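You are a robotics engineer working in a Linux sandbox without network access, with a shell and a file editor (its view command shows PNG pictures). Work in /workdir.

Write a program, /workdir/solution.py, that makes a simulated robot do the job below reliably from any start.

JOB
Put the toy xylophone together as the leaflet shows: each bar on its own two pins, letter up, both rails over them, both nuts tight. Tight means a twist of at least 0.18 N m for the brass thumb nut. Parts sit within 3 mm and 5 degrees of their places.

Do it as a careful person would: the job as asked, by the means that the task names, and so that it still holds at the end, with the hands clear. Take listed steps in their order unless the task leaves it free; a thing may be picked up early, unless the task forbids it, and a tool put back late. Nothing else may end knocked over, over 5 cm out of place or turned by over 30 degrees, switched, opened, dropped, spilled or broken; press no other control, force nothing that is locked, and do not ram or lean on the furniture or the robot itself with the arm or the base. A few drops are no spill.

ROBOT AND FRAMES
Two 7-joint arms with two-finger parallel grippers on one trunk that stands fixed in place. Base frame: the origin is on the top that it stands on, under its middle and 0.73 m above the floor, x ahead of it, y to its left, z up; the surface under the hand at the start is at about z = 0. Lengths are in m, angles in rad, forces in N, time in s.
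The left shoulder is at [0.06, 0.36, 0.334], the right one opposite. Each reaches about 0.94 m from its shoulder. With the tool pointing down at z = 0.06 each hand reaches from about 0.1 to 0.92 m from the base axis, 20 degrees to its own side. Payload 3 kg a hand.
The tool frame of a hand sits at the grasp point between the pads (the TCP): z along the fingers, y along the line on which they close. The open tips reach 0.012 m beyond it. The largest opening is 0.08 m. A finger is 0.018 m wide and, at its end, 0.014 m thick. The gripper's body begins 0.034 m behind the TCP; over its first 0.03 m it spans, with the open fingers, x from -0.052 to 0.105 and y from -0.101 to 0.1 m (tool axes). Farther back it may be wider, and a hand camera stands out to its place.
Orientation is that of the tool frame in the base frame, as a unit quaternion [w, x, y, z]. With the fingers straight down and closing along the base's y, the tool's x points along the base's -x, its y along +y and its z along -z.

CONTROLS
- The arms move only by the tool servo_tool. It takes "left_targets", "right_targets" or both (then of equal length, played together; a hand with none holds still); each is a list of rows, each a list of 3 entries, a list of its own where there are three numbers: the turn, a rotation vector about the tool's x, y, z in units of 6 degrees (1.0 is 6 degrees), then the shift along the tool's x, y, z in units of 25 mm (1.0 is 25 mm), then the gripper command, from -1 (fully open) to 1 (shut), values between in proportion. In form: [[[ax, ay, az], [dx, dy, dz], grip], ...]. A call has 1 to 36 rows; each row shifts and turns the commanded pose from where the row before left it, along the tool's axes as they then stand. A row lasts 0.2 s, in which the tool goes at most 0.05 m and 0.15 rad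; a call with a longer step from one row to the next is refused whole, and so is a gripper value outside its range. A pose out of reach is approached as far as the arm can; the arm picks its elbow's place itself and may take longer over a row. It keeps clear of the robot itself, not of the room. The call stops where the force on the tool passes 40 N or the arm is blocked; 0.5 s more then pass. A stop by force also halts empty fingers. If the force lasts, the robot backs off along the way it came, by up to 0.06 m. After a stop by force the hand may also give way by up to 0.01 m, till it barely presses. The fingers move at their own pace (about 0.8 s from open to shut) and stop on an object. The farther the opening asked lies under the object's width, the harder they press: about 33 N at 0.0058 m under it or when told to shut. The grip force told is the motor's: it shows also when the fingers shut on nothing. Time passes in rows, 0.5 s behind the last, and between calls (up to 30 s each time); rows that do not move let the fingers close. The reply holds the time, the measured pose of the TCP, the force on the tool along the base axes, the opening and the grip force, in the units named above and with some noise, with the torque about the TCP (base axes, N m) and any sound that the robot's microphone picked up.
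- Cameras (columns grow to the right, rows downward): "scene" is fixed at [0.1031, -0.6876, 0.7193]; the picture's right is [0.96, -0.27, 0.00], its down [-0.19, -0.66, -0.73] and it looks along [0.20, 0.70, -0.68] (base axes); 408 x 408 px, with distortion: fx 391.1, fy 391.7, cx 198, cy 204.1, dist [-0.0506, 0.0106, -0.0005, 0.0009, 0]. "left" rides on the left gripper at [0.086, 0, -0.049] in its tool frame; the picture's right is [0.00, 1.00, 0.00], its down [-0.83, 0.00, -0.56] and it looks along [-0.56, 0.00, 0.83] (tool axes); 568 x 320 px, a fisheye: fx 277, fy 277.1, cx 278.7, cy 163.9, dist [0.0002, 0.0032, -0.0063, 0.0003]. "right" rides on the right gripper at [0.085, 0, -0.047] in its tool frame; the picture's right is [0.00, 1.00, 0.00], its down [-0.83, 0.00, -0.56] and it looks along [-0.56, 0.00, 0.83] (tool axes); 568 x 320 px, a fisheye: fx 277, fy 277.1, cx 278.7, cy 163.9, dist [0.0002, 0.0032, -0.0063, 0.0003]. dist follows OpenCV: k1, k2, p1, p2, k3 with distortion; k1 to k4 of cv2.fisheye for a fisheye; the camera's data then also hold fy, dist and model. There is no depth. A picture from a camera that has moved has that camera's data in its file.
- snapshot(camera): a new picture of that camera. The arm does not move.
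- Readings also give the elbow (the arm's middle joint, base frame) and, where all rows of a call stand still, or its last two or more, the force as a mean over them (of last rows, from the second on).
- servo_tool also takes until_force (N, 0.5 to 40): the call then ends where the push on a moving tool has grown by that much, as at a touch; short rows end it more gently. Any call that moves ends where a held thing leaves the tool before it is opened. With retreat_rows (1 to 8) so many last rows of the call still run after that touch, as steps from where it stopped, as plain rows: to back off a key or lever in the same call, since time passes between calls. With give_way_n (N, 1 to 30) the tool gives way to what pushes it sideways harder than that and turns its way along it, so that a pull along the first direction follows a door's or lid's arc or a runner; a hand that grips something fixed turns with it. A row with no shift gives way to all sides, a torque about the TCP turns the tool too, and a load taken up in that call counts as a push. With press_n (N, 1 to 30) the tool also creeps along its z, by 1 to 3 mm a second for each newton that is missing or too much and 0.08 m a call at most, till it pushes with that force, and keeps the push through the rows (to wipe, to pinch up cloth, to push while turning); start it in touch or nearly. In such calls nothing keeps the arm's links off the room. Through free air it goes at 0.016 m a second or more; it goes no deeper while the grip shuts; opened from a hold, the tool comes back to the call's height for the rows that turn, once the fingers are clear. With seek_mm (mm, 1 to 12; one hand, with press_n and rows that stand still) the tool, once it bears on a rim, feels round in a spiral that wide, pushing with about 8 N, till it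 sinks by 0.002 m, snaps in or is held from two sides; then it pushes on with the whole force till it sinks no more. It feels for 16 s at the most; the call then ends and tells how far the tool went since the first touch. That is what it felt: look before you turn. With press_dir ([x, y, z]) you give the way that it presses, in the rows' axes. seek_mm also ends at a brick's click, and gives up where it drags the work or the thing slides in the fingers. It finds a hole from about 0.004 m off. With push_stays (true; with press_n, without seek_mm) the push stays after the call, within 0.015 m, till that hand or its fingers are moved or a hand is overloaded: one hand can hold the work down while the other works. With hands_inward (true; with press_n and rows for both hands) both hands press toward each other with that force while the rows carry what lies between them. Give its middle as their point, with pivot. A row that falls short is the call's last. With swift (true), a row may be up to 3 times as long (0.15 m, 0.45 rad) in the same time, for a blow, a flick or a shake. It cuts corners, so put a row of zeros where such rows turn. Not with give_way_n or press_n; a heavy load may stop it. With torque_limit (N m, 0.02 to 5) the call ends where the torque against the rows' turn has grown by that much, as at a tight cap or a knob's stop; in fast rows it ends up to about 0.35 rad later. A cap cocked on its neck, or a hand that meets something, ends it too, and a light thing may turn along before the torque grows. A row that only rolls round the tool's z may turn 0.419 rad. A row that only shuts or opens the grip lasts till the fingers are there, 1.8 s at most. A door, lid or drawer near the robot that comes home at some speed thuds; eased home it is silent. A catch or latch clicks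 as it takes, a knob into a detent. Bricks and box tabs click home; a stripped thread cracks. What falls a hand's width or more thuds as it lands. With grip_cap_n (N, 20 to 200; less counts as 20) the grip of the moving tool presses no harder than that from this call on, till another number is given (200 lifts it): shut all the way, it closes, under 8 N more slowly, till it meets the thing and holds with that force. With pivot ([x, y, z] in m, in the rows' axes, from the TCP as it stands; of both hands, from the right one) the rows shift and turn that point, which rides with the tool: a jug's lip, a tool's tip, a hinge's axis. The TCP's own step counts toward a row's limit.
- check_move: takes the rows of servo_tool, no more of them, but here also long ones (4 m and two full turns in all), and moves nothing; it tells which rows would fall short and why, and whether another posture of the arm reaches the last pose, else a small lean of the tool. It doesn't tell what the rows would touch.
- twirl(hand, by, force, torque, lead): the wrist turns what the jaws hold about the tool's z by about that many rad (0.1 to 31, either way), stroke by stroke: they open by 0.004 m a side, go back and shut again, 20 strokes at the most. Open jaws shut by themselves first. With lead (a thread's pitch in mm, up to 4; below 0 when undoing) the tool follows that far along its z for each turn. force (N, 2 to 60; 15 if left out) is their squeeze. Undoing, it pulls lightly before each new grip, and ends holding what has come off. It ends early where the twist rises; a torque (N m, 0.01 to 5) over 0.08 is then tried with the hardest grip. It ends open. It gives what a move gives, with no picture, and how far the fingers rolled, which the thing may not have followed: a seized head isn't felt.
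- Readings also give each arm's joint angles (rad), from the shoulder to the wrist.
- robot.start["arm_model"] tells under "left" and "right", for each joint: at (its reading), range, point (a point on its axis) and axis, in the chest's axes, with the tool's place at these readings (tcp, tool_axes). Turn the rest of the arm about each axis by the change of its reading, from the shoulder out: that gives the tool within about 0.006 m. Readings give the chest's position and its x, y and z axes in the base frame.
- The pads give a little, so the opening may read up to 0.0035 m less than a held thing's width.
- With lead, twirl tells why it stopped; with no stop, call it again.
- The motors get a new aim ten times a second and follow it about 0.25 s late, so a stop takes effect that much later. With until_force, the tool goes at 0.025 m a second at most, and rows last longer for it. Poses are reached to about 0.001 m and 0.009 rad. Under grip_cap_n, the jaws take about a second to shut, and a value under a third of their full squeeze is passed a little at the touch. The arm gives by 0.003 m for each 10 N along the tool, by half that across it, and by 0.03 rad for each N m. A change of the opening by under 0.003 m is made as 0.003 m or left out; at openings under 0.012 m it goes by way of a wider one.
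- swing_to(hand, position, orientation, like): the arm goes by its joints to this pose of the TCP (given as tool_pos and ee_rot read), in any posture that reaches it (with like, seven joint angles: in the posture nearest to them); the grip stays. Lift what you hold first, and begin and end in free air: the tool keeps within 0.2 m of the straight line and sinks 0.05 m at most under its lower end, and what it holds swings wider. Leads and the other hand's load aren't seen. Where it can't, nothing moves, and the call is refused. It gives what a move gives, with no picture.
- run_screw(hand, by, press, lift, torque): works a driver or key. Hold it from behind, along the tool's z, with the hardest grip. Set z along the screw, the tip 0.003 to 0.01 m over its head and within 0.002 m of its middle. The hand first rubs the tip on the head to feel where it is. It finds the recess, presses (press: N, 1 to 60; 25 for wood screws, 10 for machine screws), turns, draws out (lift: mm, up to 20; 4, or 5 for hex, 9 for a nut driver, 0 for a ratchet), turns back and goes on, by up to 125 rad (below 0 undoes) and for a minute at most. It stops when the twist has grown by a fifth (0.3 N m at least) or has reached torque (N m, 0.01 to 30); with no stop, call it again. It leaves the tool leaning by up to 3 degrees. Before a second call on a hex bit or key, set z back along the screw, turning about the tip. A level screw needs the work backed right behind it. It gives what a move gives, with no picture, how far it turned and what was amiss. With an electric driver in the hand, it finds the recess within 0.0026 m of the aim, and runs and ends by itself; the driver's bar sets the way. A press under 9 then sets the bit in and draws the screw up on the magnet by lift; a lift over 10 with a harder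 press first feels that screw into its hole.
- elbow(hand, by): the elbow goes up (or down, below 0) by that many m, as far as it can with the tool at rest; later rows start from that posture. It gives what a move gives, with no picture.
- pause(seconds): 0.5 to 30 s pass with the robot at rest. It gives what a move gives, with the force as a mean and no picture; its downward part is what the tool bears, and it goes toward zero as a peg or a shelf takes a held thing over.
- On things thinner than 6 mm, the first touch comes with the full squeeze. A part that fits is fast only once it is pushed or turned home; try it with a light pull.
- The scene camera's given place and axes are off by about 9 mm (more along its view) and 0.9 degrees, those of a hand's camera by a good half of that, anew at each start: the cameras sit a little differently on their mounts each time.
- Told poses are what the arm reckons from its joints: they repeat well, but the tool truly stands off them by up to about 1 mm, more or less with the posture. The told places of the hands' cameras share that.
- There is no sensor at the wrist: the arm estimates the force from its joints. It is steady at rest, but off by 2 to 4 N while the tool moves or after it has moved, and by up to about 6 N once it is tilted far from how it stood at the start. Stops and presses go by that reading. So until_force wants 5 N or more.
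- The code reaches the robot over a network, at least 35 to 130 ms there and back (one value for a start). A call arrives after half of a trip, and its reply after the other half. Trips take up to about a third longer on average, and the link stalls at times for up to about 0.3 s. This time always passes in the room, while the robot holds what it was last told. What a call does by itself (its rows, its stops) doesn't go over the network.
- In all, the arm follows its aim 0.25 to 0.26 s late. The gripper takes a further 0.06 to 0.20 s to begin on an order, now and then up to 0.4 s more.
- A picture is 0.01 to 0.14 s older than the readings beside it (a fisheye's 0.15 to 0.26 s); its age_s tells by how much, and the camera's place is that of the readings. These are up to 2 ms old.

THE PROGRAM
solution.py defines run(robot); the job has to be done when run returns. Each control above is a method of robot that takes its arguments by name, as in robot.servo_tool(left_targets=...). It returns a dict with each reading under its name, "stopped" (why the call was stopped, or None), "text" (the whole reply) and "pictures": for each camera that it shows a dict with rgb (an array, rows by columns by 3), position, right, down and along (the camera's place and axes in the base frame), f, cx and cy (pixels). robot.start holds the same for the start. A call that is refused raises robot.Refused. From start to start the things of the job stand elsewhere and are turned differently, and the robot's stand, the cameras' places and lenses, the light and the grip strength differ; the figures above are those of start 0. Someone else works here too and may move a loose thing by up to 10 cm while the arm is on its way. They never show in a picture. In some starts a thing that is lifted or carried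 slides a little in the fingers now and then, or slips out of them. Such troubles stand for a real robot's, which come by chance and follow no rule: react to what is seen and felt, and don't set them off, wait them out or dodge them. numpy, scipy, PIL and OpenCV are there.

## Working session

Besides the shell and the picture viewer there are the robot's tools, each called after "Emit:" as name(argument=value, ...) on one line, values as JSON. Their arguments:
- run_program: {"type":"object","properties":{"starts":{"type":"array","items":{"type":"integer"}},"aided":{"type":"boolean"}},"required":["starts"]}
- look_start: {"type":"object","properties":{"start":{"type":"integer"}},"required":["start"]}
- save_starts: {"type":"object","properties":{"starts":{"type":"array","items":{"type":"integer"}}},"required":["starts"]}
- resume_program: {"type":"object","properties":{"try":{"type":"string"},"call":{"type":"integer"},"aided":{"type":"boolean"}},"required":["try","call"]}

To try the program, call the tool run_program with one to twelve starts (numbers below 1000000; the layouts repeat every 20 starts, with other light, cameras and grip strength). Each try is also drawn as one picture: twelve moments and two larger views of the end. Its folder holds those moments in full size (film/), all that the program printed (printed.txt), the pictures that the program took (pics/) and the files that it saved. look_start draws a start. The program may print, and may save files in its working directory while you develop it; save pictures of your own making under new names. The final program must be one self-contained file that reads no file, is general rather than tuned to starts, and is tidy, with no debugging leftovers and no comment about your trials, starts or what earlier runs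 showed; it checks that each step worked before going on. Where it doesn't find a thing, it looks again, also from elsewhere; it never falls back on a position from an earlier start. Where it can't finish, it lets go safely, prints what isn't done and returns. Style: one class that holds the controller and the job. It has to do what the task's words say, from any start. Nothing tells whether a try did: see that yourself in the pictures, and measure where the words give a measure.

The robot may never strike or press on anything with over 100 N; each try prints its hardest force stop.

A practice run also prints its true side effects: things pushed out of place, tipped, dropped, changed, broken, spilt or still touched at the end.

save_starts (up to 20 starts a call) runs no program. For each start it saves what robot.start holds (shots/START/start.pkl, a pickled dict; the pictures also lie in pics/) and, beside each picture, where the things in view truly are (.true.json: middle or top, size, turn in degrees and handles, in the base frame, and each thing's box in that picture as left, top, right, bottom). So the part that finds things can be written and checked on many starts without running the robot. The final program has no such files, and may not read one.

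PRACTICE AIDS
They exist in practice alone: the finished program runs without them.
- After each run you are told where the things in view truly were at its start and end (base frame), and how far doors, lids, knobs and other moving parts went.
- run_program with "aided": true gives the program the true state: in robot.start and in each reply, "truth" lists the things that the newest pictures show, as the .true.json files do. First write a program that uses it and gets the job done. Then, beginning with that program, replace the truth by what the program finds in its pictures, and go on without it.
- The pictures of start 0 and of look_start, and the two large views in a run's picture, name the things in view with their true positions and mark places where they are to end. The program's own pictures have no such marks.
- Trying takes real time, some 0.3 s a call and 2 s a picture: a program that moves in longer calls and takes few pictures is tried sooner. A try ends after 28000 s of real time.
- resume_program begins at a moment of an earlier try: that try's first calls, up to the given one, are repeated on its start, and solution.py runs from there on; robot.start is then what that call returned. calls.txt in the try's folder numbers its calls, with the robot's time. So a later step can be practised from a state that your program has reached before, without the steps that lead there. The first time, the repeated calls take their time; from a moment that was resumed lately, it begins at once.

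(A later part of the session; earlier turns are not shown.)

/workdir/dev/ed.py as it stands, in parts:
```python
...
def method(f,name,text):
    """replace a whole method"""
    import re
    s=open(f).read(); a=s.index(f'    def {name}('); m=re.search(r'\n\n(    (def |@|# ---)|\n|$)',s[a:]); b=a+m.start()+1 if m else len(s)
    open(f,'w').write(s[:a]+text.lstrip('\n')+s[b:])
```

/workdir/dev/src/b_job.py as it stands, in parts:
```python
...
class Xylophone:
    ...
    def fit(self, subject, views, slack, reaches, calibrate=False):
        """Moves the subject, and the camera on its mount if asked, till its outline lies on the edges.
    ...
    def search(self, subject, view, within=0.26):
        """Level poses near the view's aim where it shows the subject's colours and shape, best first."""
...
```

```bash
cd /workdir/dev; cat src/c_job.py
```

```text
    # ------------------------------------------------------------ finding

    def spot(self, subject, view):
        """Searches the view for the subject and takes its rough pose from there; gives the support."""
        best = Record(support=0.0, pose=subject.pose)
        for guess in self.search(subject, view):
            subject.pose = guess.pose
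            if subject.kind == "nut":
                support = 2 * guess.score
            else:
                support = self.fit(subject, [view], (8, 8, 10, 1, 1, 3), (8, 6, 4, 3, 2))
            if support > best.support:
                best = Record(support=support, pose=subject.pose)
            if support > 0.75:
                break
        subject.pose = best.pose
        return best.support

    def hand_for(self, place):
        """The hand that is to go there, with the other one out of its way."""
        busy = [hand for hand in SIDES if self.load[hand]]
        hand = busy[0] if busy else "left" if place[1] > 0 else "right"
        self.park(self.other(hand))
        return hand

    def measure(self, part):
        """Finds from three sides how a part lies, in whatever attitude; False if it isn't about there."""
        spot, views = np.array([*part.pose[:2, 3], 0.025]), []
        hand, height = self.hand_for(spot), 0.14 + 0.7 * part.solids[0].half[0]
        for yaw in (90, 0, -90, 180):
            view = len(views) < 3 and self.look(hand, spot, height, (yaw - 25, yaw + 25), lean=0)
            views += [view] if view else []
        best, enough = Record(support=0.0, pose=part.pose), 0.65 if part.kind == "nut" else 0.5
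        for cloud in self.hulls(part, views):
            for guess in [best.pose, *attitudes(part, cloud)]:
                part.pose = guess
                support = self.fit(part, views, (6, 6, 6, 20, 20, 3), (12, 9, 7, 5, 4, 3, 2))
                if support > best.support:
                    best = Record(support=support, pose=part.pose)
            if best.support > 0.75:
                break
        part.pose = best.pose
        if part.kind == "bar":
            self.read_letter(part, views)
        if part.kind == "rail":
            part.pose = min(part.pose, part.pose @ DOWNWARD, key=tilt_of)
        return best.support > enough

    def locate(self, subject):
        """Looks for the subject where it was last seen and then all over the table."""
        spots = [np.array([x, y, 0.02]) for x, y in LOOKOUTS]
        if subject.pose is not None:
            last = np.array([*subject.pose[:2, 3], 0.02])
            spots = [last] + sorted(spots, key=lambda spot: np.linalg.norm(spot - last))
        for yaws, spot in product(((0, 180), (90, -90)), spots):
            view = self.look(self.hand_for(spot), spot, 0.32, yaws)
            support = self.spot(subject, view) if view else 0
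            if support > 0.55 if subject is self.frame else support > 0.2 and self.measure(subject):
                return
        raise Unfinished(f"the {subject.name} is nowhere to be seen")

    def refind(self, part):
        if not self.measure(part):
            self.locate(part)

    def calibrate(self, hand):
        """Finds how the hand's camera sits on its mount, from views of the frame from all round."""
        self.park(self.other(hand))
        for _ in range(3):
            views, frame = [], level(self.frame.pose, 0)
            for yaw, along, lean in ((0, 0.05, 25), (90, -0.05, 8), (180, 0.05, 8), (-90, -0.05, 25)):
                spot = carry(frame, np.array([along, 0, 0.03]))
                views.append(self.look(hand, spot, 0.19, (yaw - 15, yaw + 15), lean * DEG))
            views, self.frame.pose, self.mount[hand] = [view for view in views if view], frame, np.eye(4)
            if len(views) > 2 and self.fit(self.frame, views, (8, 8, 0.1, 0.03, 0.03, 3),
                                           (18, 15, 12, 10, 7, 5, 4, 3, 3), calibrate=True) > 0.6:
                return
            self.mount[hand] = np.eye(4)
            self.locate(self.frame)
        raise Unfinished(f"the {hand} camera's pictures don't agree with the frame")

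    def survey(self, parts):
        """Looks over both sides of the table for the parts; those of one name go one to a side."""
        for side in (1, -1):
            spot = np.array([0.35, side * 0.3, 0.02])
            view, names = self.look(self.hand_for(spot), spot, 0.36, (0, 180)), set()
            for part in parts:
                if view and part.pose is None and part.name not in names:
                    if self.spot(part, view) > 0.6:
                        names.add(part.name)
                    else:
                        part.pose = None

    def find_leaflet(self):
        spot = np.array([0.44, 0.02, 0.0])
        view = self.look(self.hand_for(spot), spot, 0.33, (0,))
        guesses = self.search(self.leaflet, view) if view else []
        self.leaflet.pose = next((guess.pose for guess in guesses if guess.pose[0, 3] > 0.4), None)

    def follow_frame(self, view):
        """Measures the frame in the view; False if it isn't about where it was."""
        before = self.frame.pose = level(self.frame.pose, 0)
        if self.fit(self.frame, [view], (3, 3, 1, 0.3, 0.3, 1), (12, 8, 5, 3, 3)) > 0.5:
            return True
        self.frame.pose = before
        return False

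    def follow(self, part, view, slack=(5, 5, 3, 2, 2, 3)):
        """Measures a part in the view; False if it isn't about where it was."""
        before = part.pose
        if self.fit(part, [view], slack, (16, 12, 8, 5, 3, 3)) > 0.5:
            return True
        part.pose = before
        return False

    def follow_load(self, hand, view):
        """Measures how the hand holds its load."""
        part = self.load[hand]
        part.pose = view.tool @ part.in_hand
        if not self.follow(part, view, (5, 1.5, 2, 1, 4, 1)):
            return False
        part.in_hand = inverse(view.tool) @ part.pose
        return True

    # ------------------------------------------------------------ taking and setting down

    def obstruction(self, tool, opening, part):
        """How many points of the hand would meet the table or the toy on the way down to this pose."""
        tips, body = (carry(tool, points) for points in hand_points(opening))
        entries = ray_entries(tool[:3, 3] + 20 * Z, np.vstack([tips, body - 4 * MM * Z]), self.others(part))
        return np.sum(entries.min(0) < 1) + np.sum(tips[:, 2] < 1 * MM) + np.sum(body[:, 2] < 12 * MM)

    def grips(self, part):
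        """Ways to take the part as it lies, best first: the tool's pose in its axes and its width there."""
        up, half, tilt = part.pose[2, :3], part.solids[0].half, tilt_of(part.pose)
        if part.kind != "nut":
            quarters = int(np.round(np.arctan2(-up[1], up[2]) / (np.pi / 2)))
            across, high = half[[2, 1]] if quarters % 2 else half[[1, 2]]
            side = pose(turn=X * quarters * np.pi / 2) @ pose([0.022 * (part.kind == "rail"), 0, high - half[2]])
            ways = [(side @ top_grip(part, along), 2 * across, abs(along) / 0.02)
                    for along in np.linspace(-0.85, 0.85, 13) * half[0]]
        else:
            high_side, head = np.arctan2(up[1], up[0]), pose(3 * MM * Z)
            if abs(up[2]) > 0.96:
                slants = [(side, np.pi * (up[2] < 0), 0) for side in np.arange(0, 180, 45) * DEG]
            else:
                slants = [(high_side + aside, tilt - lean, abs(aside))
                          for lean, aside in product(np.arange(-10, 41, 5) * DEG, np.arange(-24, 25, 12) * DEG)]
            ways = [(pose(turn=Z * side) @ head @ pose(turn=Y * slant) @ inverse(head) @ top_grip(part),
                     2 * half[0], abs(slant) + 0.5 * aside) for side, slant, aside in slants]
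            if abs(up[2]) < 0.2:
                by_its_ends = pose(turn=Z * high_side) @ pose(turn=Y * np.pi / 2) @ pose(turn=Z * np.pi / 2)
                ways.append((by_its_ends @ inverse(head) @ top_grip(part), 18 * MM, 2.5))
        grips = [Record(pose=grip @ turn, width=width, dislike=dislike)
                 for grip, width, dislike in ways for turn in (AS_IT_IS, HALF_TURN)]
        release = raised(self.frame.pose @ part.seat, part.drop)
        for grip in grips:
            grip.dislike += 0.5 * self.obstruction(part.pose @ grip.pose, grip.width + 12 * MM, part)
            if part.kind == "bar" and up[2] > 0.7:
                grip.dislike += 0.3 * self.obstruction(release @ grip.pose, grip.width + 7 * MM, part)
            grip.dislike += self.chance.uniform(0, 0.4 * part.setbacks)
        return sorted(grips, key=lambda grip: grip.dislike)

    def pick(self, part):
        """Takes a part from above by its sides; gives the hand that holds it, or None."""
        hand, grips = self.hand_for(part.pose[:3, 3]), self.grips(part)
        depth = HOVER - (part.pose @ grips[0].pose)[2, 3]
        index = self.travel(hand, [raised(part.pose @ grip.pose, depth) for grip in grips], depth,
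                            [grip.dislike for grip in grips])
        if index is None:
            raise Unfinished(f"the {part.name} is out of reach")
        self.set_jaws(hand, grips[index].width + 14 * MM)
        for gap in (0.035, 0.0):
            view = self.snap(hand)
            if not self.follow(part, view):
                self.rise(hand)
                return None
            if tilt_of(part.pose) < (8 if part.kind == "nut" else 4) * DEG:
                part.pose = pose(part.pose[:3, 3], Z * yaw_of(part.pose))
            goal = part.pose @ grips[index].pose
            self.slide(hand, raised(goal, gap), **({"step": 0.012} if gap else GENTLY))
            if np.linalg.norm(self.tool(hand)[:3, 3] - raised(goal, gap)[:3, 3]) > 3 * MM:
                self.rise(hand)
                return None
        if part.kind == "bar" and abs(part.pose[2, 2]) > 0.7:
            self.read_letter(part, [view])
        self.load[hand], part.in_hand, part.width = part, inverse(goal) @ part.pose, grips[index].width
        self.set_jaws(hand, 0)
        if self.holds(hand):
            self.rise(hand)
        if self.holds(hand):
            return hand
        self.let_go(hand)
        return None

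    def let_go(self, hand):
        part, self.load[hand] = self.load[hand], None
        part.pose = self.tool(hand) @ part.in_hand
        self.set_jaws(hand, part.width + 7 * MM)
        self.rise(hand)

    def clearings(self, hand, part):
        """Level poses on the barest patches of the mat near the frame with room for the part, best first."""
        room = [solid("box", "mat", [0, 0, 0], [2 * part.solids[0].half[0] / MM + 30, 70, 0])]
        spot = np.array([0.33, SIDES[hand] * 0.06, 0.0])
        view, found = self.look(hand, spot, 0.3, (0, 180)), []
        points, shown = self.map_of(thing("mat", "mat", room, {"mat"}, 0), view or self.snap(hand))
        for yaw in np.arange(0, 180, 30) * DEG:
            bare = cv2.filter2D(shown, -1, footprint(room, yaw).clip(0), borderType=cv2.BORDER_CONSTANT)
            bare = ndimage.gaussian_filter(bare, 6) + bare - 0.5 * np.linalg.norm(points - spot, axis=-1)
            for _ in range(3):
                at = np.unravel_index(bare.argmax(), bare.shape)
                found.append(Record(score=bare[at], pose=pose(points[at], Z * yaw)))
                bare[np.linalg.norm(points - points[at], axis=-1) < 0.05] = -1
        return [place.pose for place in sorted(found, key=lambda place: -place.score)]

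    def set_down(self, hand):
        """Sets the load on a bare patch of the mat, as near to upright as the hand can turn it there."""
        part, ways = self.load[hand], []
        lean = np.cross(part.in_hand[:3, 2], -Z)
        lean = unit(lean) * np.arccos(np.clip(-part.in_hand[2, 2], -1, 1))
        for (rank, place), turn, share in product(enumerate(self.clearings(hand, part)), (AS_IT_IS, HALF_TURN),
                                                  np.linspace(1, 0, int(np.linalg.norm(lean) / (3 * DEG)) + 1)):
            lying = turn @ DOWNWARD @ pose(turn=share * lean) @ pose(turn=turn_of(part.in_hand))
            goal = raised(place @ lying, -lowest_point(placed(part.solids[:2], lying))) @ inverse(part.in_hand)
            blocked = self.obstruction(goal, part.width + 8 * MM, part)
            ways.append(Record(goal=goal, dislike=0.03 * rank + 3 * (1 - share) * np.linalg.norm(lean) + blocked))
        ways = sorted(ways, key=lambda way: way.dislike)[:8]
        depth = HOVER - ways[0].goal[2, 3]
        index = self.travel(hand, [raised(way.goal, depth) for way in ways], depth, [way.dislike for way in ways])
        if index is not None and self.slide(hand, raised(ways[index].goal, 0.015), step=0.012):
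            self.slide(hand, raised(ways[index].goal, -1 * MM), step=0.002, until_force=6)
        elif self.holds(hand):
            self.slide(hand, raised(self.tool(hand), TIP - self.tool(hand)[2, 3]), **GENTLY)
        self.let_go(hand)

    def turn_over(self, giver):
        """Passes the upside-down load to the other hand, which takes it by its top; gives the holder."""
        part, taker = self.load[giver], self.other(giver)
        offer = pose([0.34, 0, 0.2], X * SIDES[giver] * np.pi / 2) @ pose(turn=Z * SIDES[giver] * np.pi / 2)
        if self.travel(giver, [offer]) is None or not self.follow_load(giver, self.snap(giver)):
            return giver
        if part.kind == "nut":
            quarter = yaw_of(inverse(part.in_hand)) + np.pi / 2
            grips = [pose(turn=Z * quarter) @ top_grip(part)]
        else:
            held_at = inverse(part.in_hand)[0, 3]
            grips = [top_grip(part, held_at - np.copysign(0.026, held_at))]
        goals = [part.pose @ grips[0] @ turn for turn in (AS_IT_IS, HALF_TURN)]
        self.set_jaws(taker, part.width + 14 * MM)
        back = pose(-0.14 * Z)
        index = self.travel(taker, [goal @ back for goal in goals])
        if index is None or not self.holds(giver):
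            return giver
        goal = goals[index]
        if self.slide(taker, goal @ pose(-0.03 * Z)) and self.slide(taker, goal, **GENTLY):
            self.set_jaws(taker, 0)
            if -5 * MM < self.now[taker + "_opening"] - part.width < 3 * MM:
                self.load[giver], self.load[taker], part.in_hand = None, part, inverse(goal) @ part.pose
                giver, taker = taker, giver
        self.set_jaws(taker, part.width + 14 * MM)
        self.slide(taker, self.tool(taker) @ back)
        self.park(taker)
        return giver
```

```bash
cd /workdir/dev; cat src/d_job.py src/e_run.py; cat mk.sh wrap.py m6.py m7.py ed.py sum.sh off.py
```

```text
    # ------------------------------------------------------------ putting together

    @staticmethod
    def held_squarely(part):
        """Whether the part can go on its pins as it is held."""
        askew = tilt_of(DOWNWARD @ part.in_hand)
        return askew < (4 if part.kind == "nut" else 12) * DEG and abs(part.in_hand[0, 3]) < 0.055

    def line_up(self, hand, part):
        """Brings the load just over its pins; gives the tool's pose that would seat it, or None."""
        turns = {"bar": (0,), "rail": (0, 180), "nut": range(0, 360, 60)}[part.kind]
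        seats = [part.seat @ pose(turn=Z * turn * DEG) for turn in turns]
        goals = [level(self.frame.pose, 0) @ seat @ inverse(part.in_hand) for seat in seats]
        depth = HOVER - goals[0][2, 3]
        index = self.travel(hand, [raised(goal, depth) for goal in goals], depth)
        if index is None:
            return None
        for gap in (15 * MM, 6 * MM, 2.5 * MM):
            view = self.snap(hand)
            if not self.holds(hand):
                return None
            self.follow_load(hand, view)
            if not self.follow_frame(view):
                self.locate(self.frame)
                return None
            goal = self.frame.pose @ seats[index] @ inverse(part.in_hand)
            if not self.slide(hand, raised(goal, part.entry + gap), **GENTLY):
                return None
        return goal

    def thread_on(self, hand, part, seated):
        """Lowers the load over its pins, and feels for a nut's stud; True if it has gone on."""
        self.slide(hand, raised(seated, part.drop), step=0.002, until_force=7)
        low_enough = seated[2, 3] + part.drop + 3 * MM
        if part.kind == "nut" and self.tool(hand)[2, 3] > low_enough and self.holds(hand):
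            self.call("servo_tool", **{hand + "_targets": [[[0, 0, 0], [0, 0, 0], 1.0]] * 5}, press_n=6, seek_mm=2)
        return self.tool(hand)[2, 3] < low_enough

    def place(self, hand, part):
        """Leaves the load on its pins; False if it is lost on the way or has to be set down instead."""
        for _ in range(4):
            seated = self.line_up(hand, part)
            gone_on = seated is not None and self.thread_on(hand, part, seated)
            if gone_on or not self.holds(hand):
                self.let_go(hand)
                return gone_on
        self.set_down(hand)
        return False

    def is_seated(self, part, above=0.0):
        """Whether the part was last seen in its place on the frame, or up to so much above it."""
        off = inverse(self.frame.pose @ part.seat) @ part.pose
        askew = tilt_of(off) / 2 if part.kind == "nut" else min(angle_of(off), angle_of(off @ HALF_TURN))
        return np.abs(off[:3, 3] - Z * np.clip(off[2, 3], 0, above)).max() < 2.5 * MM and askew < 4 * DEG

    def check_seat(self, part, view):
        """Finds where a part is that should be on its pins in this view."""
        if not self.follow_frame(view):
            self.locate(self.frame)
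        last, part.pose = part.pose, self.frame.pose @ part.seat
        if not (self.follow(part, view) and self.is_seated(part, part.drop * part.loose)):
            part.pose = last
            self.refind(part)

    def stroke(self, hand, nut, angle, **feel):
        """Grips a nut on its stud afresh and turns it; False if the fingers don't find it there.

        The hand bears down on it, so that the frame can't turn along. The squeeze is so light that
        the fingers slip round a tight nut and spare its thread.
        """
        self.set_jaws(hand, nut.width + 12 * MM)
        lacking = angle + 0.6 - self.room_to_roll(hand)
        if lacking > 0:
            self.roll(hand, -lacking, 0.4)
        grip = pose((self.frame.pose @ nut.seat)[:3, 3], Z * (yaw_of(self.tool(hand)) + np.pi)) @ top_grip(nut)
        if not self.slide(hand, grip, **GENTLY):
            return False
        self.set_jaws(hand, 0, squeeze=20)
        if abs(self.now[hand + "_opening"] - nut.width) > 2 * MM:
            return False
        self.slide(hand, raised(self.tool(hand), -2.5 * MM))
        before = self.tool(hand)
        self.roll(hand, angle, min(0.2, angle / 10), **feel)
        nut.turned += (yaw_of(before) - yaw_of(self.tool(hand)) + 0.5) % (2 * np.pi) - 0.5
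        return True

    def tighten(self, nut):
        """Screws a nut down its whole thread and on, till two strokes running end on their twist."""
        seat, firm = level(self.frame.pose, 0) @ nut.seat, 0
        hand, depth = self.hand_for(seat[:3, 3]), HOVER - (seat @ top_grip(nut))[2, 3]
        goals = [raised(seat @ pose(turn=Z * turn * DEG) @ top_grip(nut), depth) for turn in (0, 90, 180, 270)]
        if self.travel(hand, goals, depth) is None:
            raise Unfinished(f"the {nut.name} is out of reach on its stud")
        for _ in range(24 * self.follow_frame(self.snap(hand))):
            free = THREAD - nut.turned
            feel = {"torque_limit": TIGHT} if free < -0.8 else {}
            if firm == 2 or not self.stroke(hand, nut, np.clip(free - 0.4, 0.7, 4.2), **feel):
                break
            firm = firm + 1 if "torque" in (self.now["stopped"] or "") else 0
        nut.loose, nut.pose = firm < 2, self.frame.pose @ nut.seat
        self.set_jaws(hand, nut.width + 12 * MM)
        self.rise(hand)
        self.check_seat(nut, self.snap(hand))

    def mark(self, part, done):
        """Parts that are done count as pieces of the frame."""
        part.done, bare = done, make_frame()
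        if done:
            part.on_frame = level(inverse(self.frame.pose) @ part.pose, part.seat[2, 3])
        self.frame.solids, self.frame.looks = bare.solids, bare.looks
        for piece in (piece for piece in self.parts if piece.done):
            self.frame.solids += placed([s for s in piece.solids if s.kind != "mouth"], piece.on_frame, trust=0.25)
            self.frame.looks |= piece.looks

    def put_on(self, part):
        """Brings a part to its place, however it lies, and makes it fast if it is a nut."""
        if part.pose is None:
            self.locate(part)
        elif part.loose:
            self.refind(part)
        for _ in range(14):
            if self.is_seated(part) and not part.loose:
                self.mark(part, True)
                return
            if part.kind == "nut" and self.is_seated(part, part.drop):
                self.tighten(part)
                continue
            hand, part.loose, part.turned = self.pick(part), part.kind == "nut", 0.0
            if hand is None:
                part.setbacks += 1
            elif not self.held_squarely(part):
                self.set_down(self.turn_over(hand) if part.in_hand[2, 2] > 0.96 else hand)
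            elif self.place(hand, part):
                self.check_seat(part, self.snap(hand))
                continue
            self.refind(part)
        raise Unfinished(f"the {part.name} can't be brought to its place")

    def inspect(self, parts):
        """Looks the frame over and puts back any of these parts that has left its place."""
        view = None
        for part in parts:
            middle = carry(self.frame.pose, 0.04 * Z)
            view = view or self.look(self.hand_for(middle), middle, 0.17, np.arange(90, 360, 180)
                                     + yaw_of(self.frame.pose) / DEG)
            if view is None:
                raise Unfinished("the frame is out of the hands' sight")
            self.mark(part, False)
            part.pose = self.frame.pose @ part.on_frame
            self.check_seat(part, view)
            view = view if self.is_seated(part) else None
            self.put_on(part)

    def assemble(self):
        self.locate(self.frame)
        for hand in SIDES:
            self.calibrate(hand)
        self.find_leaflet()
        for parts in (self.bars, self.rails, self.nuts):
            self.survey(parts)
            for part in parts:
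                self.put_on(part)
            self.inspect(parts)

    def clear_hands(self):
        for hand in SIDES:
            if self.load[hand]:
                self.set_down(hand)
        for hand in SIDES:
            self.set_jaws(hand, 0.04)
            self.park(hand)


def run(robot):
    job = Xylophone(robot)
    try:
        job.assemble()
        print("The xylophone is put together.")
    except (Unfinished, robot.Refused) as trouble:
        print(f"Stopped: {trouble}. Not done: {', '.join(part.name for part in job.parts if not part.done)}.")
    job.clear_hands()
#!/bin/bash
# usage: mk.sh main_file   (dev build)
cd /workdir/dev; cat src/[a-d]_*.py wrap.py $1 > ../solution.py; python3 -m py_compile ../solution.py


# ---- dev harness
import pickle as _pk, functools as _ft, traceback as _tb, time as _tm
np.set_printoptions(precision=1,suppress=True,linewidth=220)
_out=None
def log(*a):
    global _out
    if _out is None: _out=open('out.txt','w')
    print(*a,file=_out,flush=True)
def _p(T): return None if T is None else f'{T[:3,3]*1000} r{turn_of(T)/DEG}'
class _Tap:
    def __init__(s,r): s._r=r
    def __getattr__(s,k): return getattr(s._r,k)
    def snapshot(s,**a):
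        r=s._r.snapshot(**a)
        t=r.get('truth'); t=t.get('things',t) if isinstance(t,dict) else t
        s.truth=t
        if t: log('      TRUTH',[(x['name'].split()[-1],x['centre'],x['tilt'],x['yaw']) for x in t if 'nut' in x['name'] or 'frame' in x['name']])
        return r
class Dev(Xylophone):
    def __init__(s,robot):
        super().__init__(_Tap(robot)); s.views=[]; s.fits=[]; s.n=0; s.depth=0; s.truth={}
    def call(s,control,**a):
        s.n+=1
        try: ok=super().call(control,**a)
        except Exception as e: control=='swing_to' or log('  '*s.depth,'REFUSED',control,str(e)[:200]); raise
        if not ok: log('  '*s.depth,'STOP',control,s.now['stopped'][:110])
        for k in list(s.now):
            if not k.startswith(('left_','right_','chest','pictures','text','arm_model','truth','time','head pan','left joints','right joints','stops so far')) and k!='stopped' and k.startswith('stopped in'): s.now.pop(k)
            elif not k.startswith(('left_','right_','chest','pictures','text','arm_model','truth','time','head pan','left joints','right joints','stops so far')) and k!='stopped': log('  '*s.depth,'NOTE',k,s.now.pop(k))
        return ok
    def snap(s,hand,aim=None):
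        v=super().snap(hand,aim); s.n+=1; v.id=len(s.views); v.n=s.n; v.opening=s.now[hand+'_opening']; v.q=s.posture(hand); s.views.append(v); return v
    def fit(s,subject,views,slack,reaches,calibrate=False):
        before=subject.pose; part=s.load[views[0].hand]
        rec=dict(name=subject.name,before=before,views=[v.id for v in views],slack=slack,reaches=reaches,mount=dict(s.mount),frame=s.frame.pose,solids=list(s.frame.solids),load=part and (part.name,part.in_hand))
        a=super().fit(subject,views,slack,reaches,calibrate); rec.update(after=subject.pose,support=a); s.fits.append(rec)
        if calibrate or a>0.55 or reaches[0]>8: log('  '*s.depth,f'fit#{len(s.fits)-1} v{views[0].id}',subject.name,f'{a:.2f}',_p(subject.pose),'d',_p(inverse(before)@subject.pose), ('mount '+_p(s.mount[views[0].hand])) if calibrate else '')
        return a
    def slide(s,hand,goal,step=0.02,**feel):
        ok=super().slide(hand,goal,step,**feel); t=s.tool(hand)
        log('  '*s.depth,'slide',ok,goal[:3,3]*1000,'err',(t[:3,3]-goal[:3,3])*1000,np.round(turn_of(t@inverse(goal))/DEG,2).tolist(),'F',s.now[hand+'_wrist_force'],'op',s.now[hand+'_opening'],'q',s.posture(hand))
        return ok
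    def travel(s,hand,goals,depth=0.0,dislike=None):
        n=s.n; t=_tm.process_time(); i=super().travel(hand,goals,depth,dislike)
        log('  '*s.depth,'travel',hand,i,s.tool(hand)[:3,3]*1000,'q',s.posture(hand),'risk',s.risk(hand,s.posture(hand)[None])[0],'calls',s.n-n,f'cpu {_tm.process_time()-t:.1f}')
        return i
    def swing(s,hand,q,splits=2):
        q0=s.posture(hand); path=np.linspace(q0,q,21); T,P,A=forward(s.arms[hand],path); tl=np.degrees(np.arccos(np.clip(-T[:,2,2],-1,1))); line=np.linspace(T[0,:3,3],T[-1,:3,3],21)
        ok=super().swing(hand,q,splits); err=np.abs(s.posture(hand)-q).max()
        if not ok or err>0.25 or getattr(s,'verbose',0):
            if splits==2: log('  '*s.depth,'swing',int(ok),f'tilt {tl[0]:.0f} {tl.max():.0f} {tl[-1]:.0f} rot {np.linalg.norm(turn_of(inverse(T[0])@T[-1]))/DEG:.0f} z {T[0,2,3]:.2f} {T[:,2,3].min():.2f} {T[-1,2,3]:.2f} dev {np.linalg.norm(T[:,:3,3]-line,axis=1).max():.2f}',q0,q-q0,T[-1,:3,3]*1000,f'err {err:.2f}')
        return ok
    def roll(s,hand,angle,step,**feel):
        y=yaw_of(s.tool(hand)); ok=super().roll(hand,angle,step,**feel)
        if angle>0: log('  '*s.depth,'ROLL',angle,feel,f'went {((y-yaw_of(s.tool(hand)))/DEG+20)%360-20:.0f}',s.tool(hand)[:3,3]*1000,'F',s.now[hand+'_wrist_force'],'grip',s.now[hand+'_grasp_force'],'q',s.posture(hand))
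        return ok
    def save(s):
        _pk.dump(dict(views=s.views,fits=s.fits,start=s.robot.start,mount=s.mount),open('log.pkl','wb'))
def _traced(name):
    f=getattr(Xylophone,name)
    def g(s,*a,**k):
        log('  '*s.depth+f'>{name}',*[getattr(x,'name',x if isinstance(x,str) else '') for x in a],f't={s.now["time"]} n={s.n}'); s.depth+=1
        try: r=f(s,*a,**k)
        finally: s.depth-=1
        if r is None or isinstance(r,(bool,str,np.bool_)): log('  '*s.depth+f'<{name}',r)
        return r
    setattr(Dev,name,g)
for _n in 'locate calibrate survey pick place line_up check_seat put_on measure set_down tighten turn_over inspect'.split():
    if hasattr(Xylophone,_n): _traced(_n)
def run(robot):
    job=resumed(robot,RESUME) if 'RESUME' in globals() else Dev(robot)
    try: main(job)
    except Exception: log(_tb.format_exc()); print(_tb.format_exc()[-150:])
    finally: job.save()
    print('done:',[p.name.split()[0] for p in job.bars+job.rails+job.nuts if p.done],'t',job.now['time'],'calls',job.n,'pics',len(job.views),'cpu',round(_tm.process_time()))
import glob as _glob
def resumed(robot,run):
    if isinstance(run,dict): run=run[min(run,key=lambda t:abs(t-robot.start['time']))]
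    D=_pk.load(open(_glob.glob(f'/workdir/runs/{run}*/log.pkl')[0],'rb'))
    st={**D['start'],**{k:v for k,v in robot.start.items() if k!='pictures'}}
    class W:
        start=D['start']; Refused=robot.Refused
        def __getattr__(s,k): return getattr(robot,k)
    job=Dev(W()); job.now=st; job.mount=D['mount']; job.D=D
    return job

def restore(job):
    """frame pose and pieces as of the last fit before the resumed moment"""
    vs=job.D['views']; fs=[f for f in job.D['fits'] if f['name']=='frame' and vs[f['views'][0]].lens.get('t',None) is None and vs[f['views'][0]].n<=job.resume_n]
    f=fs[-1]; job.frame.pose=f['after']; job.frame.solids=f['solids']; job.frame.looks=job.frame.looks|{s.stuff for s in f['solids'] if s.trust<1}
    job.leaflet.pose=pose([0.49,0.01,0])
def main(job):
    try: job.assemble()
    except (Unfinished, job.robot.Refused) as e: print('STOPPED',e); log('UNFINISHED',e)
    job.clear_hands()
RESUME={690.9:'020_start5',866.1:'020_start15',715.4:'020_start11'}
def tw(job,hand,**a):
    job.call('twirl',hand=hand,**a); job.jaws[hand]=1-job.now[hand+'_opening']/0.04
    log('TWIRL',a,job.tool(hand)[:3,3]*1000,job.now['time'],job.now[hand+'_opening'],job.now[hand+'_wrist_force'],job.now[hand+'_wrist_torque'],job.posture(hand))
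def main(job):
    t=job.now['time']; job.resume_n=514 if t<700 else 532 if t<730 else 646; restore(job)
    hand='left'; tool=job.tool(hand)
    nut=min(job.nuts,key=lambda n:np.linalg.norm((job.frame.pose@n.seat)[:2,3]-tool[:2,3])); nut.width=0.0252
    job.set_jaws(hand,0.037)
    seat=level(job.frame.pose,0)@nut.seat; depth=HOVER-(seat@top_grip(nut))[2,3]
    job.travel(hand,[raised(seat@pose(turn=Z*turn*DEG)@top_grip(nut),depth) for turn in (0,90,180,270)],depth)
    def centre():
        v=job.snap(hand); job.follow_frame(v); nut.pose=raised(job.frame.pose@nut.seat,0.003); job.follow(nut,v)
        log('HEIGHT',(inverse(job.frame.pose@nut.seat)@nut.pose)[:3,3]*1000)
        stud=(job.frame.pose@nut.seat)[:3,3]
        job.slide(hand,pose(stud,Z*(yaw_of(job.tool(hand))+np.pi))@top_grip(nut),**GENTLY)
    for k in range(5):
        centre()
        tw(job,hand,by=12.6,lead=1.0,torque=0.07,force=10)
        if job.now['stopped']: break
    centre(); tw(job,hand,by=2,lead=1.0,torque=0.07,force=10)
    for k in range(4):
        job.set_jaws(hand,0.037)
        lacking=0.7+0.9-job.room_to_roll(hand)
        if lacking>0: job.roll(hand,-lacking,0.4)
        centre(); job.jaws[hand]=1.0
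        job.call('servo_tool',**{hand+'_targets':[[[0,0,0],[0,0,0],1.0]]},grip_cap_n=22)
        job.slide(hand,raised(job.tool(hand),-0.003),step=0.002)
        job.roll(hand,0.7,0.07,**({'torque_limit':0.22} if k>1 else {'swift':False}))
        log('OPENING',job.now[hand+'_opening'],job.now[hand+'_wrist_torque'])
    job.set_jaws(hand,0.037); job.snap(hand); job.rise(hand); job.snap(hand)
A,B,C,D,E=['/workdir/dev/src/'+n for n in ('a_head.py','b_job.py','c_job.py','d_job.py','e_run.py')]
def sub(f,a,b):
    s=open(f).read(); assert s.count(a)==1,(f,a,s.count(a)); open(f,'w').write(s.replace(a,b))
def method(f,name,text):
    """replace a whole method"""
    import re
    s=open(f).read(); a=s.index(f'    def {name}('); m=re.search(r'\n\n(    (def |@|# ---)|\n|$)',s[a:]); b=a+m.start()+1 if m else len(s)
    open(f,'w').write(s[:a]+text.lstrip('\n')+s[b:])
#!/bin/bash
# compact outline of a run
grep -n "^>put_on\|^>inspect\|>pick\|<pick\|<place\|>set_down\|>turn_over\|<measure\|>locate\|STOP\|UNFIN\|REFUSED\|travel [a-z]* None\|>tighten\|Error\|NOTE" /workdir/runs/$1/out.txt | grep -v "NOTE head\|joints allow\|stops so far\|torque grew" | cut -c1-${2:-130}
import sys,pickle,time,glob; sys.path.insert(0,'/workdir/dev')
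import numpy as np
src=''.join(open(f).read() for f in sorted(glob.glob('/workdir/dev/src/[a-d]_*.py')))
exec(compile(src,'sol','exec'))
from mont import mont
np.set_printoptions(precision=2,suppress=True,linewidth=200)
class Fake:
    Refused=RuntimeError
    def __init__(s,start): s.start=start
def old_views(job,L):
    V=[]
    for tag,c,r in L[1:]:
        job.now.update(r['state']); lens=r['pictures'][c]
        V.append(Record(tag=tag,hand=c,lens=lens,told=job.told_camera(lens),tool=job.tool(c),fingers=placed(finger_solids(0.08),job.tool(c))))
    return V
def draw(job,view,subjects,scale=2,reach=2):
    im=cv2.resize(view.lens['rgb'][...,::-1],None,fx=scale,fy=scale,interpolation=cv2.INTER_CUBIC)
    for s in subjects:
        e=job.edges(s,view,reach)
        if e:
            for u,k,o in zip(e.spots,e.strength,e.offsets):
                cv2.circle(im,tuple(((u+.5)*scale-.5).round().astype(int)),1 if scale>1.6 else 0,(0,255,0) if k>0 and abs(o)<1.2 else (0,0,255),-1)
    return im
def replay(run):
    D=pickle.load(open(glob.glob(f'/workdir/runs/{run}*/log.pkl')[0],'rb')); job=Xylophone(Fake(D['start'])); job.D=D
    return job
def named(job,name): return [p for p in [job.frame,job.leaflet]+job.bars+job.rails+job.nuts if p.name==name][0]
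def setup(job,k,after=True):
    f=job.D['fits'][k]; job.mount=dict(f['mount']); job.frame.pose=f['frame']
    job.frame.solids=make_frame().solids+[s for s in f['solids'] if s.trust<1]
    V=[job.D['views'][i] for i in f['views']]; job.load={h:None for h in SIDES}
    for v in V: v.fingers=placed(finger_solids(v.opening),v.tool)
    if f['load']: p=named(job,f['load'][0]); p.in_hand=f['load'][1]; job.load[V[0].hand]=p
    s=named(job,f['name']); s.pose=f['after' if after else 'before']
    return s,V,f
def show(run,groups,scale=1.5,cols=2,out='/tmp/a.png'):
    job=replay(run); ims=[]
    for g in groups:
        im=None
        for k in np.atleast_1d(g):
            s,V,f=setup(job,k); v=V[0]
            if im is None: im=cv2.resize(v.lens['rgb'][...,::-1],None,fx=scale,fy=scale,interpolation=cv2.INTER_CUBIC); y=16
            e=job.edges(s,v,2)
            if e:
                for u,kk,o in zip(e.spots,e.strength,e.offsets): cv2.circle(im,tuple(((u+.5)*scale-.5).round().astype(int)),1,(0,255,0) if kk>0 and abs(o)<1.5 else (0,0,255),-1)
            cv2.putText(im,f"#{k} {s.name} {f['support']:.2f}",(4,y),0,0.5,(0,255,255),1); y+=16
        ims.append(im)
    mont(ims,out,cols,1)
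```

```bash
cd /workdir/dev; python3 - <<'E'
from ed import *
method(C,'spot','''
    def spot(self, subject, view):
        """Searches the view for the subject and takes its rough pose from there; gives the support."""
        best = Record(support=0.0, merit=0.0, pose=subject.pose)
        for guess in self.search(subject, view):
            subject.pose = guess.pose
            if subject.kind == "nut":
                support = 2 * guess.score
            else:
                support = self.fit(subject, [view], (8, 8, 10, 1, 1, 3), (8, 6, 4, 3, 2))
            if support + 0.5 * guess.score > best.merit:
                best = Record(support=support, merit=support + 0.5 * guess.score, pose=subject.pose)
            if support > 0.75:
                break
        subject.pose = best.pose
        return best.support
''')
E
./mk.sh m6.py
```

```text
(no output)
```

Emit:
run_program(starts=[1,9,10,12], aided=true)

```text
start 1: the program ran to its end; ended at 756 s after 485 calls; force stops 0; side effects: none; picture: runs/026_start1/film.png
truly, at the start (base frame, m): xylophone frame middle [0.264, 0.009, 0.035], turned -88.0 degrees; blue tone bar middle [0.242, 0.225, 0.021], turned -90.0 degrees; red tone bar middle [0.242, 0.275, 0.021], turned -90.0 degrees; pink tone bar middle [0.242, 0.325, 0.021], turned -90.0 degrees; yellow tone bar middle [0.242, 0.375, 0.021], turned -90.0 degrees; keeper rail middle [0.3, 0.425, 0.021], turned 0.0 degrees; green tone bar middle [0.229, -0.195, 0.021], turned -89.0 degrees; purple tone bar middle [0.23, -0.245, 0.021], turned -89.0 degrees; orange tone bar middle [0.231, -0.295, 0.021], turned -89.0 degrees; teal tone bar middle [0.232, -0.345, 0.021], turned -89.0 degrees; keeper rail middle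 [0.291, -0.393, 0.021], turned 1.0 degrees; brass thumb nut middle [0.405, 0.32, 0.017], turned 151.0 degrees; brass thumb nut middle [0.348, -0.301, 0.017], turned 15.0 degrees; xylophone leaflet middle [0.573, -0.001, 0.133], turned -91.0 degrees; pale parts board middle [0.284, -0.294, 0.01], turned -89.0 degrees
truly, at the end (base frame, m): xylophone frame middle [0.173, -0.007, 0.035], turned -49.0 degrees; blue tone bar middle [0.208, -0.048, 0.036], turned -50.0 degrees; red tone bar middle [0.094, 0.083, 0.036], turned -49.0 degrees; pink tone bar middle [0.251, -0.097, 0.036], turned -49.0 degrees; yellow tone bar middle [0.138, 0.033, 0.036], turned -50.0 degrees; keeper rail middle [0.146, -0.029, 0.053], turned -46.0 degrees; green tone bar middle [0.159, 0.009, 0.036], turned -50.0 degrees; purple tone bar middle [0.229, -0.072, 0.036], turned -50.0 degrees; orange tone bar middle [0.116, 0.058, 0.036], turned -50.0 degrees; teal tone bar middle [0.187, -0.022, 0.036], turned -50.0 degrees; keeper rail middle [0.2, 0.048, 0.048], turned -57.0 degrees; brass thumb nut middle [0.405, 0.32, 0.017], turned 151.0 degrees; brass thumb nut middle [0.348, -0.301, 0.017], turned 15.0 degrees; buggy wing middle [0.4, 0.6, 0.043], turned -90.0 degrees; buggy aerial middle [0.4, 0.655, 0.058], turned -90.0 degrees; dark parts board middle [0.295, 0.325, 0.01], turned -90.0 degrees
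STOPPED the frame is nowhere to be seen
done: ['red', 'orange', 'yellow', 'green', 'teal', 'blue', 'purple', 'pink', 'keeper'] t 755.7 calls 485 pics 74 cpu 192

start 9: the program ran to its end; ended at 1154 s after 753 calls; force stops 0; side effects: none; picture: runs/026_start9/film.png
truly, at the start (base frame, m): xylophone frame middle [0.28, 0.009, 0.035], turned -91.0 degrees; blue tone bar middle [0.293, 0.225, 0.021], turned -90.0 degrees; red tone bar middle [0.293, 0.275, 0.021], turned -90.0 degrees; pink tone bar middle [0.293, 0.325, 0.021], turned -90.0 degrees; yellow tone bar middle [0.293, 0.375, 0.021], turned -90.0 degrees; keeper rail middle [0.35, 0.425, 0.021], turned 0.0 degrees; green tone bar middle [0.283, -0.219, 0.021], turned -88.0 degrees; purple tone bar middle [0.285, -0.269, 0.021], turned -88.0 degrees; orange tone bar middle [0.286, -0.319, 0.021], turned -88.0 degrees; teal tone bar middle [0.287, -0.369, 0.021], turned -88.0 degrees; keeper rail middle [0.346, -0.417, 0.021], turned 2.0 degrees; brass thumb nut middle [0.467, 0.365, 0.017], turned 66.0 degrees; brass thumb nut middle [0.381, -0.272, 0.017], turned -64.0 degrees; xylophone leaflet middle [0.615, 0.034, 0.133], turned -88.0 degrees; pale parts board middle [0.339, -0.318, 0.01], turned -88.0 degrees; dark parts board middle [0.345, 0.325, 0.01], turned -90.0 degrees
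truly, at the end (base frame, m): xylophone frame middle [0.278, 0.009, 0.035], turned -90.0 degrees; blue tone bar middle [0.277, -0.044, 0.036], turned -90.0 degrees; red tone bar middle [0.279, 0.128, 0.036], turned -91.0 degrees; pink tone bar middle [0.278, -0.11, 0.036], turned -90.0 degrees; yellow tone bar middle [0.278, 0.062, 0.036], turned -90.0 degrees; keeper rail middle [0.244, 0.009, 0.052], turned -87.0 degrees; green tone bar middle [0.279, 0.03, 0.036], turned -90.0 degrees; purple tone bar middle [0.278, -0.077, 0.036], turned -90.0 degrees; orange tone bar middle [0.279, 0.095, 0.036], turned -90.0 degrees; teal tone bar middle [0.278, -0.012, 0.036], turned -90.0 degrees; keeper rail middle [0.313, 0.009, 0.052], turned 86.0 degrees; brass thumb nut middle [0.243, 0.009, 0.066], turned -48.0 degrees; brass thumb nut middle [0.313, 0.009, 0.066], turned -23.0 degrees; buggy wing middle [0.45, 0.6, 0.043], turned -90.0 degrees; dark parts board middle [0.345, 0.325, 0.01], turned -90.0 degrees; pale parts board middle [0.339, -0.318, 0.01], turned -88.0 degrees
done: ['red', 'orange', 'yellow', 'green', 'teal', 'blue', 'purple', 'pink', 'keeper', 'keeper', 'thumb', 'thumb'] t 1154.1 calls 753 pics 104 cpu 146

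start 10: the program ran to its end; ended at 1113 s after 731 calls; force stops 0; side effects: none; picture: runs/026_start10/film.png
truly, at the start (base frame, m): xylophone frame middle [0.357, 0.009, 0.035], turned -91.0 degrees; blue tone bar middle [0.292, 0.225, 0.021], turned -90.0 degrees; red tone bar middle [0.292, 0.275, 0.021], turned -90.0 degrees; pink tone bar middle [0.292, 0.325, 0.021], turned -90.0 degrees; yellow tone bar middle [0.292, 0.375, 0.021], turned -90.0 degrees; keeper rail middle [0.35, 0.425, 0.021], turned 0.0 degrees; green tone bar middle [0.293, -0.198, 0.021], turned -94.0 degrees; purple tone bar middle [0.289, -0.247, 0.021], turned -94.0 degrees; orange tone bar middle [0.285, -0.297, 0.021], turned -94.0 degrees; teal tone bar middle [0.281, -0.347, 0.021], turned -94.0 degrees; keeper rail middle [0.335, -0.401, 0.021], turned -4.0 degrees; brass thumb nut middle [0.483, 0.383, 0.017], turned -84.0 degrees; brass thumb nut middle [0.433, -0.221, 0.017], turned 62.0 degrees; xylophone leaflet middle [0.624, 0.021, 0.133], turned -89.0 degrees; pale parts board middle [0.338, -0.301, 0.01], turned -94.0 degrees; dark parts board middle [0.345, 0.325, 0.01], turned -90.0 degrees
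truly, at the end (base frame, m): xylophone frame middle [0.356, 0.01, 0.035], turned -91.0 degrees; blue tone bar middle [0.356, -0.043, 0.036], turned -90.0 degrees; red tone bar middle [0.358, 0.129, 0.036], turned -91.0 degrees; pink tone bar middle [0.355, -0.109, 0.036], turned -91.0 degrees; yellow tone bar middle [0.357, 0.063, 0.036], turned -91.0 degrees; keeper rail middle [0.321, 0.01, 0.052], turned -87.0 degrees; green tone bar middle [0.357, 0.031, 0.036], turned -91.0 degrees; purple tone bar middle [0.356, -0.077, 0.036], turned -91.0 degrees; orange tone bar middle [0.358, 0.096, 0.036], turned -91.0 degrees; teal tone bar middle [0.357, -0.011, 0.036], turned -91.0 degrees; keeper rail middle [0.391, 0.01, 0.052], turned -94.0 degrees; brass thumb nut middle [0.322, 0.011, 0.066], turned -140.0 degrees; brass thumb nut middle [0.391, 0.01, 0.066], turned 163.0 degrees; buggy wing middle [0.45, 0.6, 0.043], turned -90.0 degrees; dark parts board middle [0.345, 0.325, 0.01], turned -90.0 degrees; pale parts board middle [0.338, -0.301, 0.01], turned -94.0 degrees
done: ['red', 'orange', 'yellow', 'green', 'teal', 'blue', 'purple', 'pink', 'keeper', 'keeper', 'thumb', 'thumb'] t 1113.2 calls 731 pics 101 cpu 162

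start 12: the program ran to its end; ended at 1799 s after 1105 calls; force stops 3, the hardest at 46 N; side effects: none; picture: runs/026_start12/film.png
truly, at the start (base frame, m): xylophone frame middle [0.26, -0.039, 0.035], turned -89.0 degrees; blue tone bar middle [0.242, 0.16, 0.021], turned -90.0 degrees; red tone bar middle [0.242, 0.21, 0.021], turned -90.0 degrees; pink tone bar middle [0.242, 0.26, 0.021], turned -90.0 degrees; yellow tone bar middle [0.242, 0.31, 0.021], turned -90.0 degrees; keeper rail middle [0.299, 0.36, 0.021], turned 0.0 degrees; green tone bar middle [0.234, -0.248, 0.021], turned -93.0 degrees; purple tone bar middle [0.231, -0.298, 0.021], turned -93.0 degrees; orange tone bar middle [0.228, -0.348, 0.021], turned -93.0 degrees; teal tone bar middle [0.225, -0.397, 0.021], turned -93.0 degrees; keeper rail middle [0.279, -0.451, 0.021], turned -3.0 degrees; brass thumb nut middle [0.431, 0.303, 0.017], turned 146.0 degrees; brass thumb nut middle [0.373, -0.25, 0.017], turned -151.0 degrees; xylophone leaflet middle [0.556, -0.038, 0.133], turned -89.0 degrees; pale parts board middle [0.28, -0.351, 0.01], turned -93.0 degrees
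truly, at the end (base frame, m): xylophone frame middle [0.258, -0.039, 0.035], turned -91.0 degrees; blue tone bar middle [0.257, -0.093, 0.036], turned -91.0 degrees; red tone bar middle [0.259, 0.08, 0.036], turned -91.0 degrees; pink tone bar middle [0.257, -0.159, 0.036], turned -91.0 degrees; yellow tone bar middle [0.258, 0.014, 0.036], turned -90.0 degrees; keeper rail middle [0.224, -0.038, 0.052], turned -87.0 degrees; green tone bar middle [0.258, -0.019, 0.036], turned -90.0 degrees; purple tone bar middle [0.257, -0.126, 0.036], turned -90.0 degrees; orange tone bar middle [0.259, 0.047, 0.036], turned -90.0 degrees; teal tone bar middle [0.258, -0.06, 0.036], turned -91.0 degrees; keeper rail middle [0.292, -0.039, 0.052], turned -94.0 degrees; brass thumb nut middle [0.223, -0.039, 0.066], turned -57.0 degrees; brass thumb nut middle [0.292, -0.04, 0.066], turned -36.0 degrees; buggy wing middle [0.4, 0.55, 0.043], turned -90.0 degrees; xylophone leaflet middle [0.569, -0.209, 0.133], turned -81.0 degrees; buggy aerial middle [0.4, 0.605, 0.058], turned -90.0 degrees
done: ['red', 'orange', 'yellow', 'green', 'teal', 'blue', 'purple', 'pink', 'keeper', 'keeper', 'thumb', 'thumb'] t 1798.7 calls 1105 pics 161 cpu 378
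```

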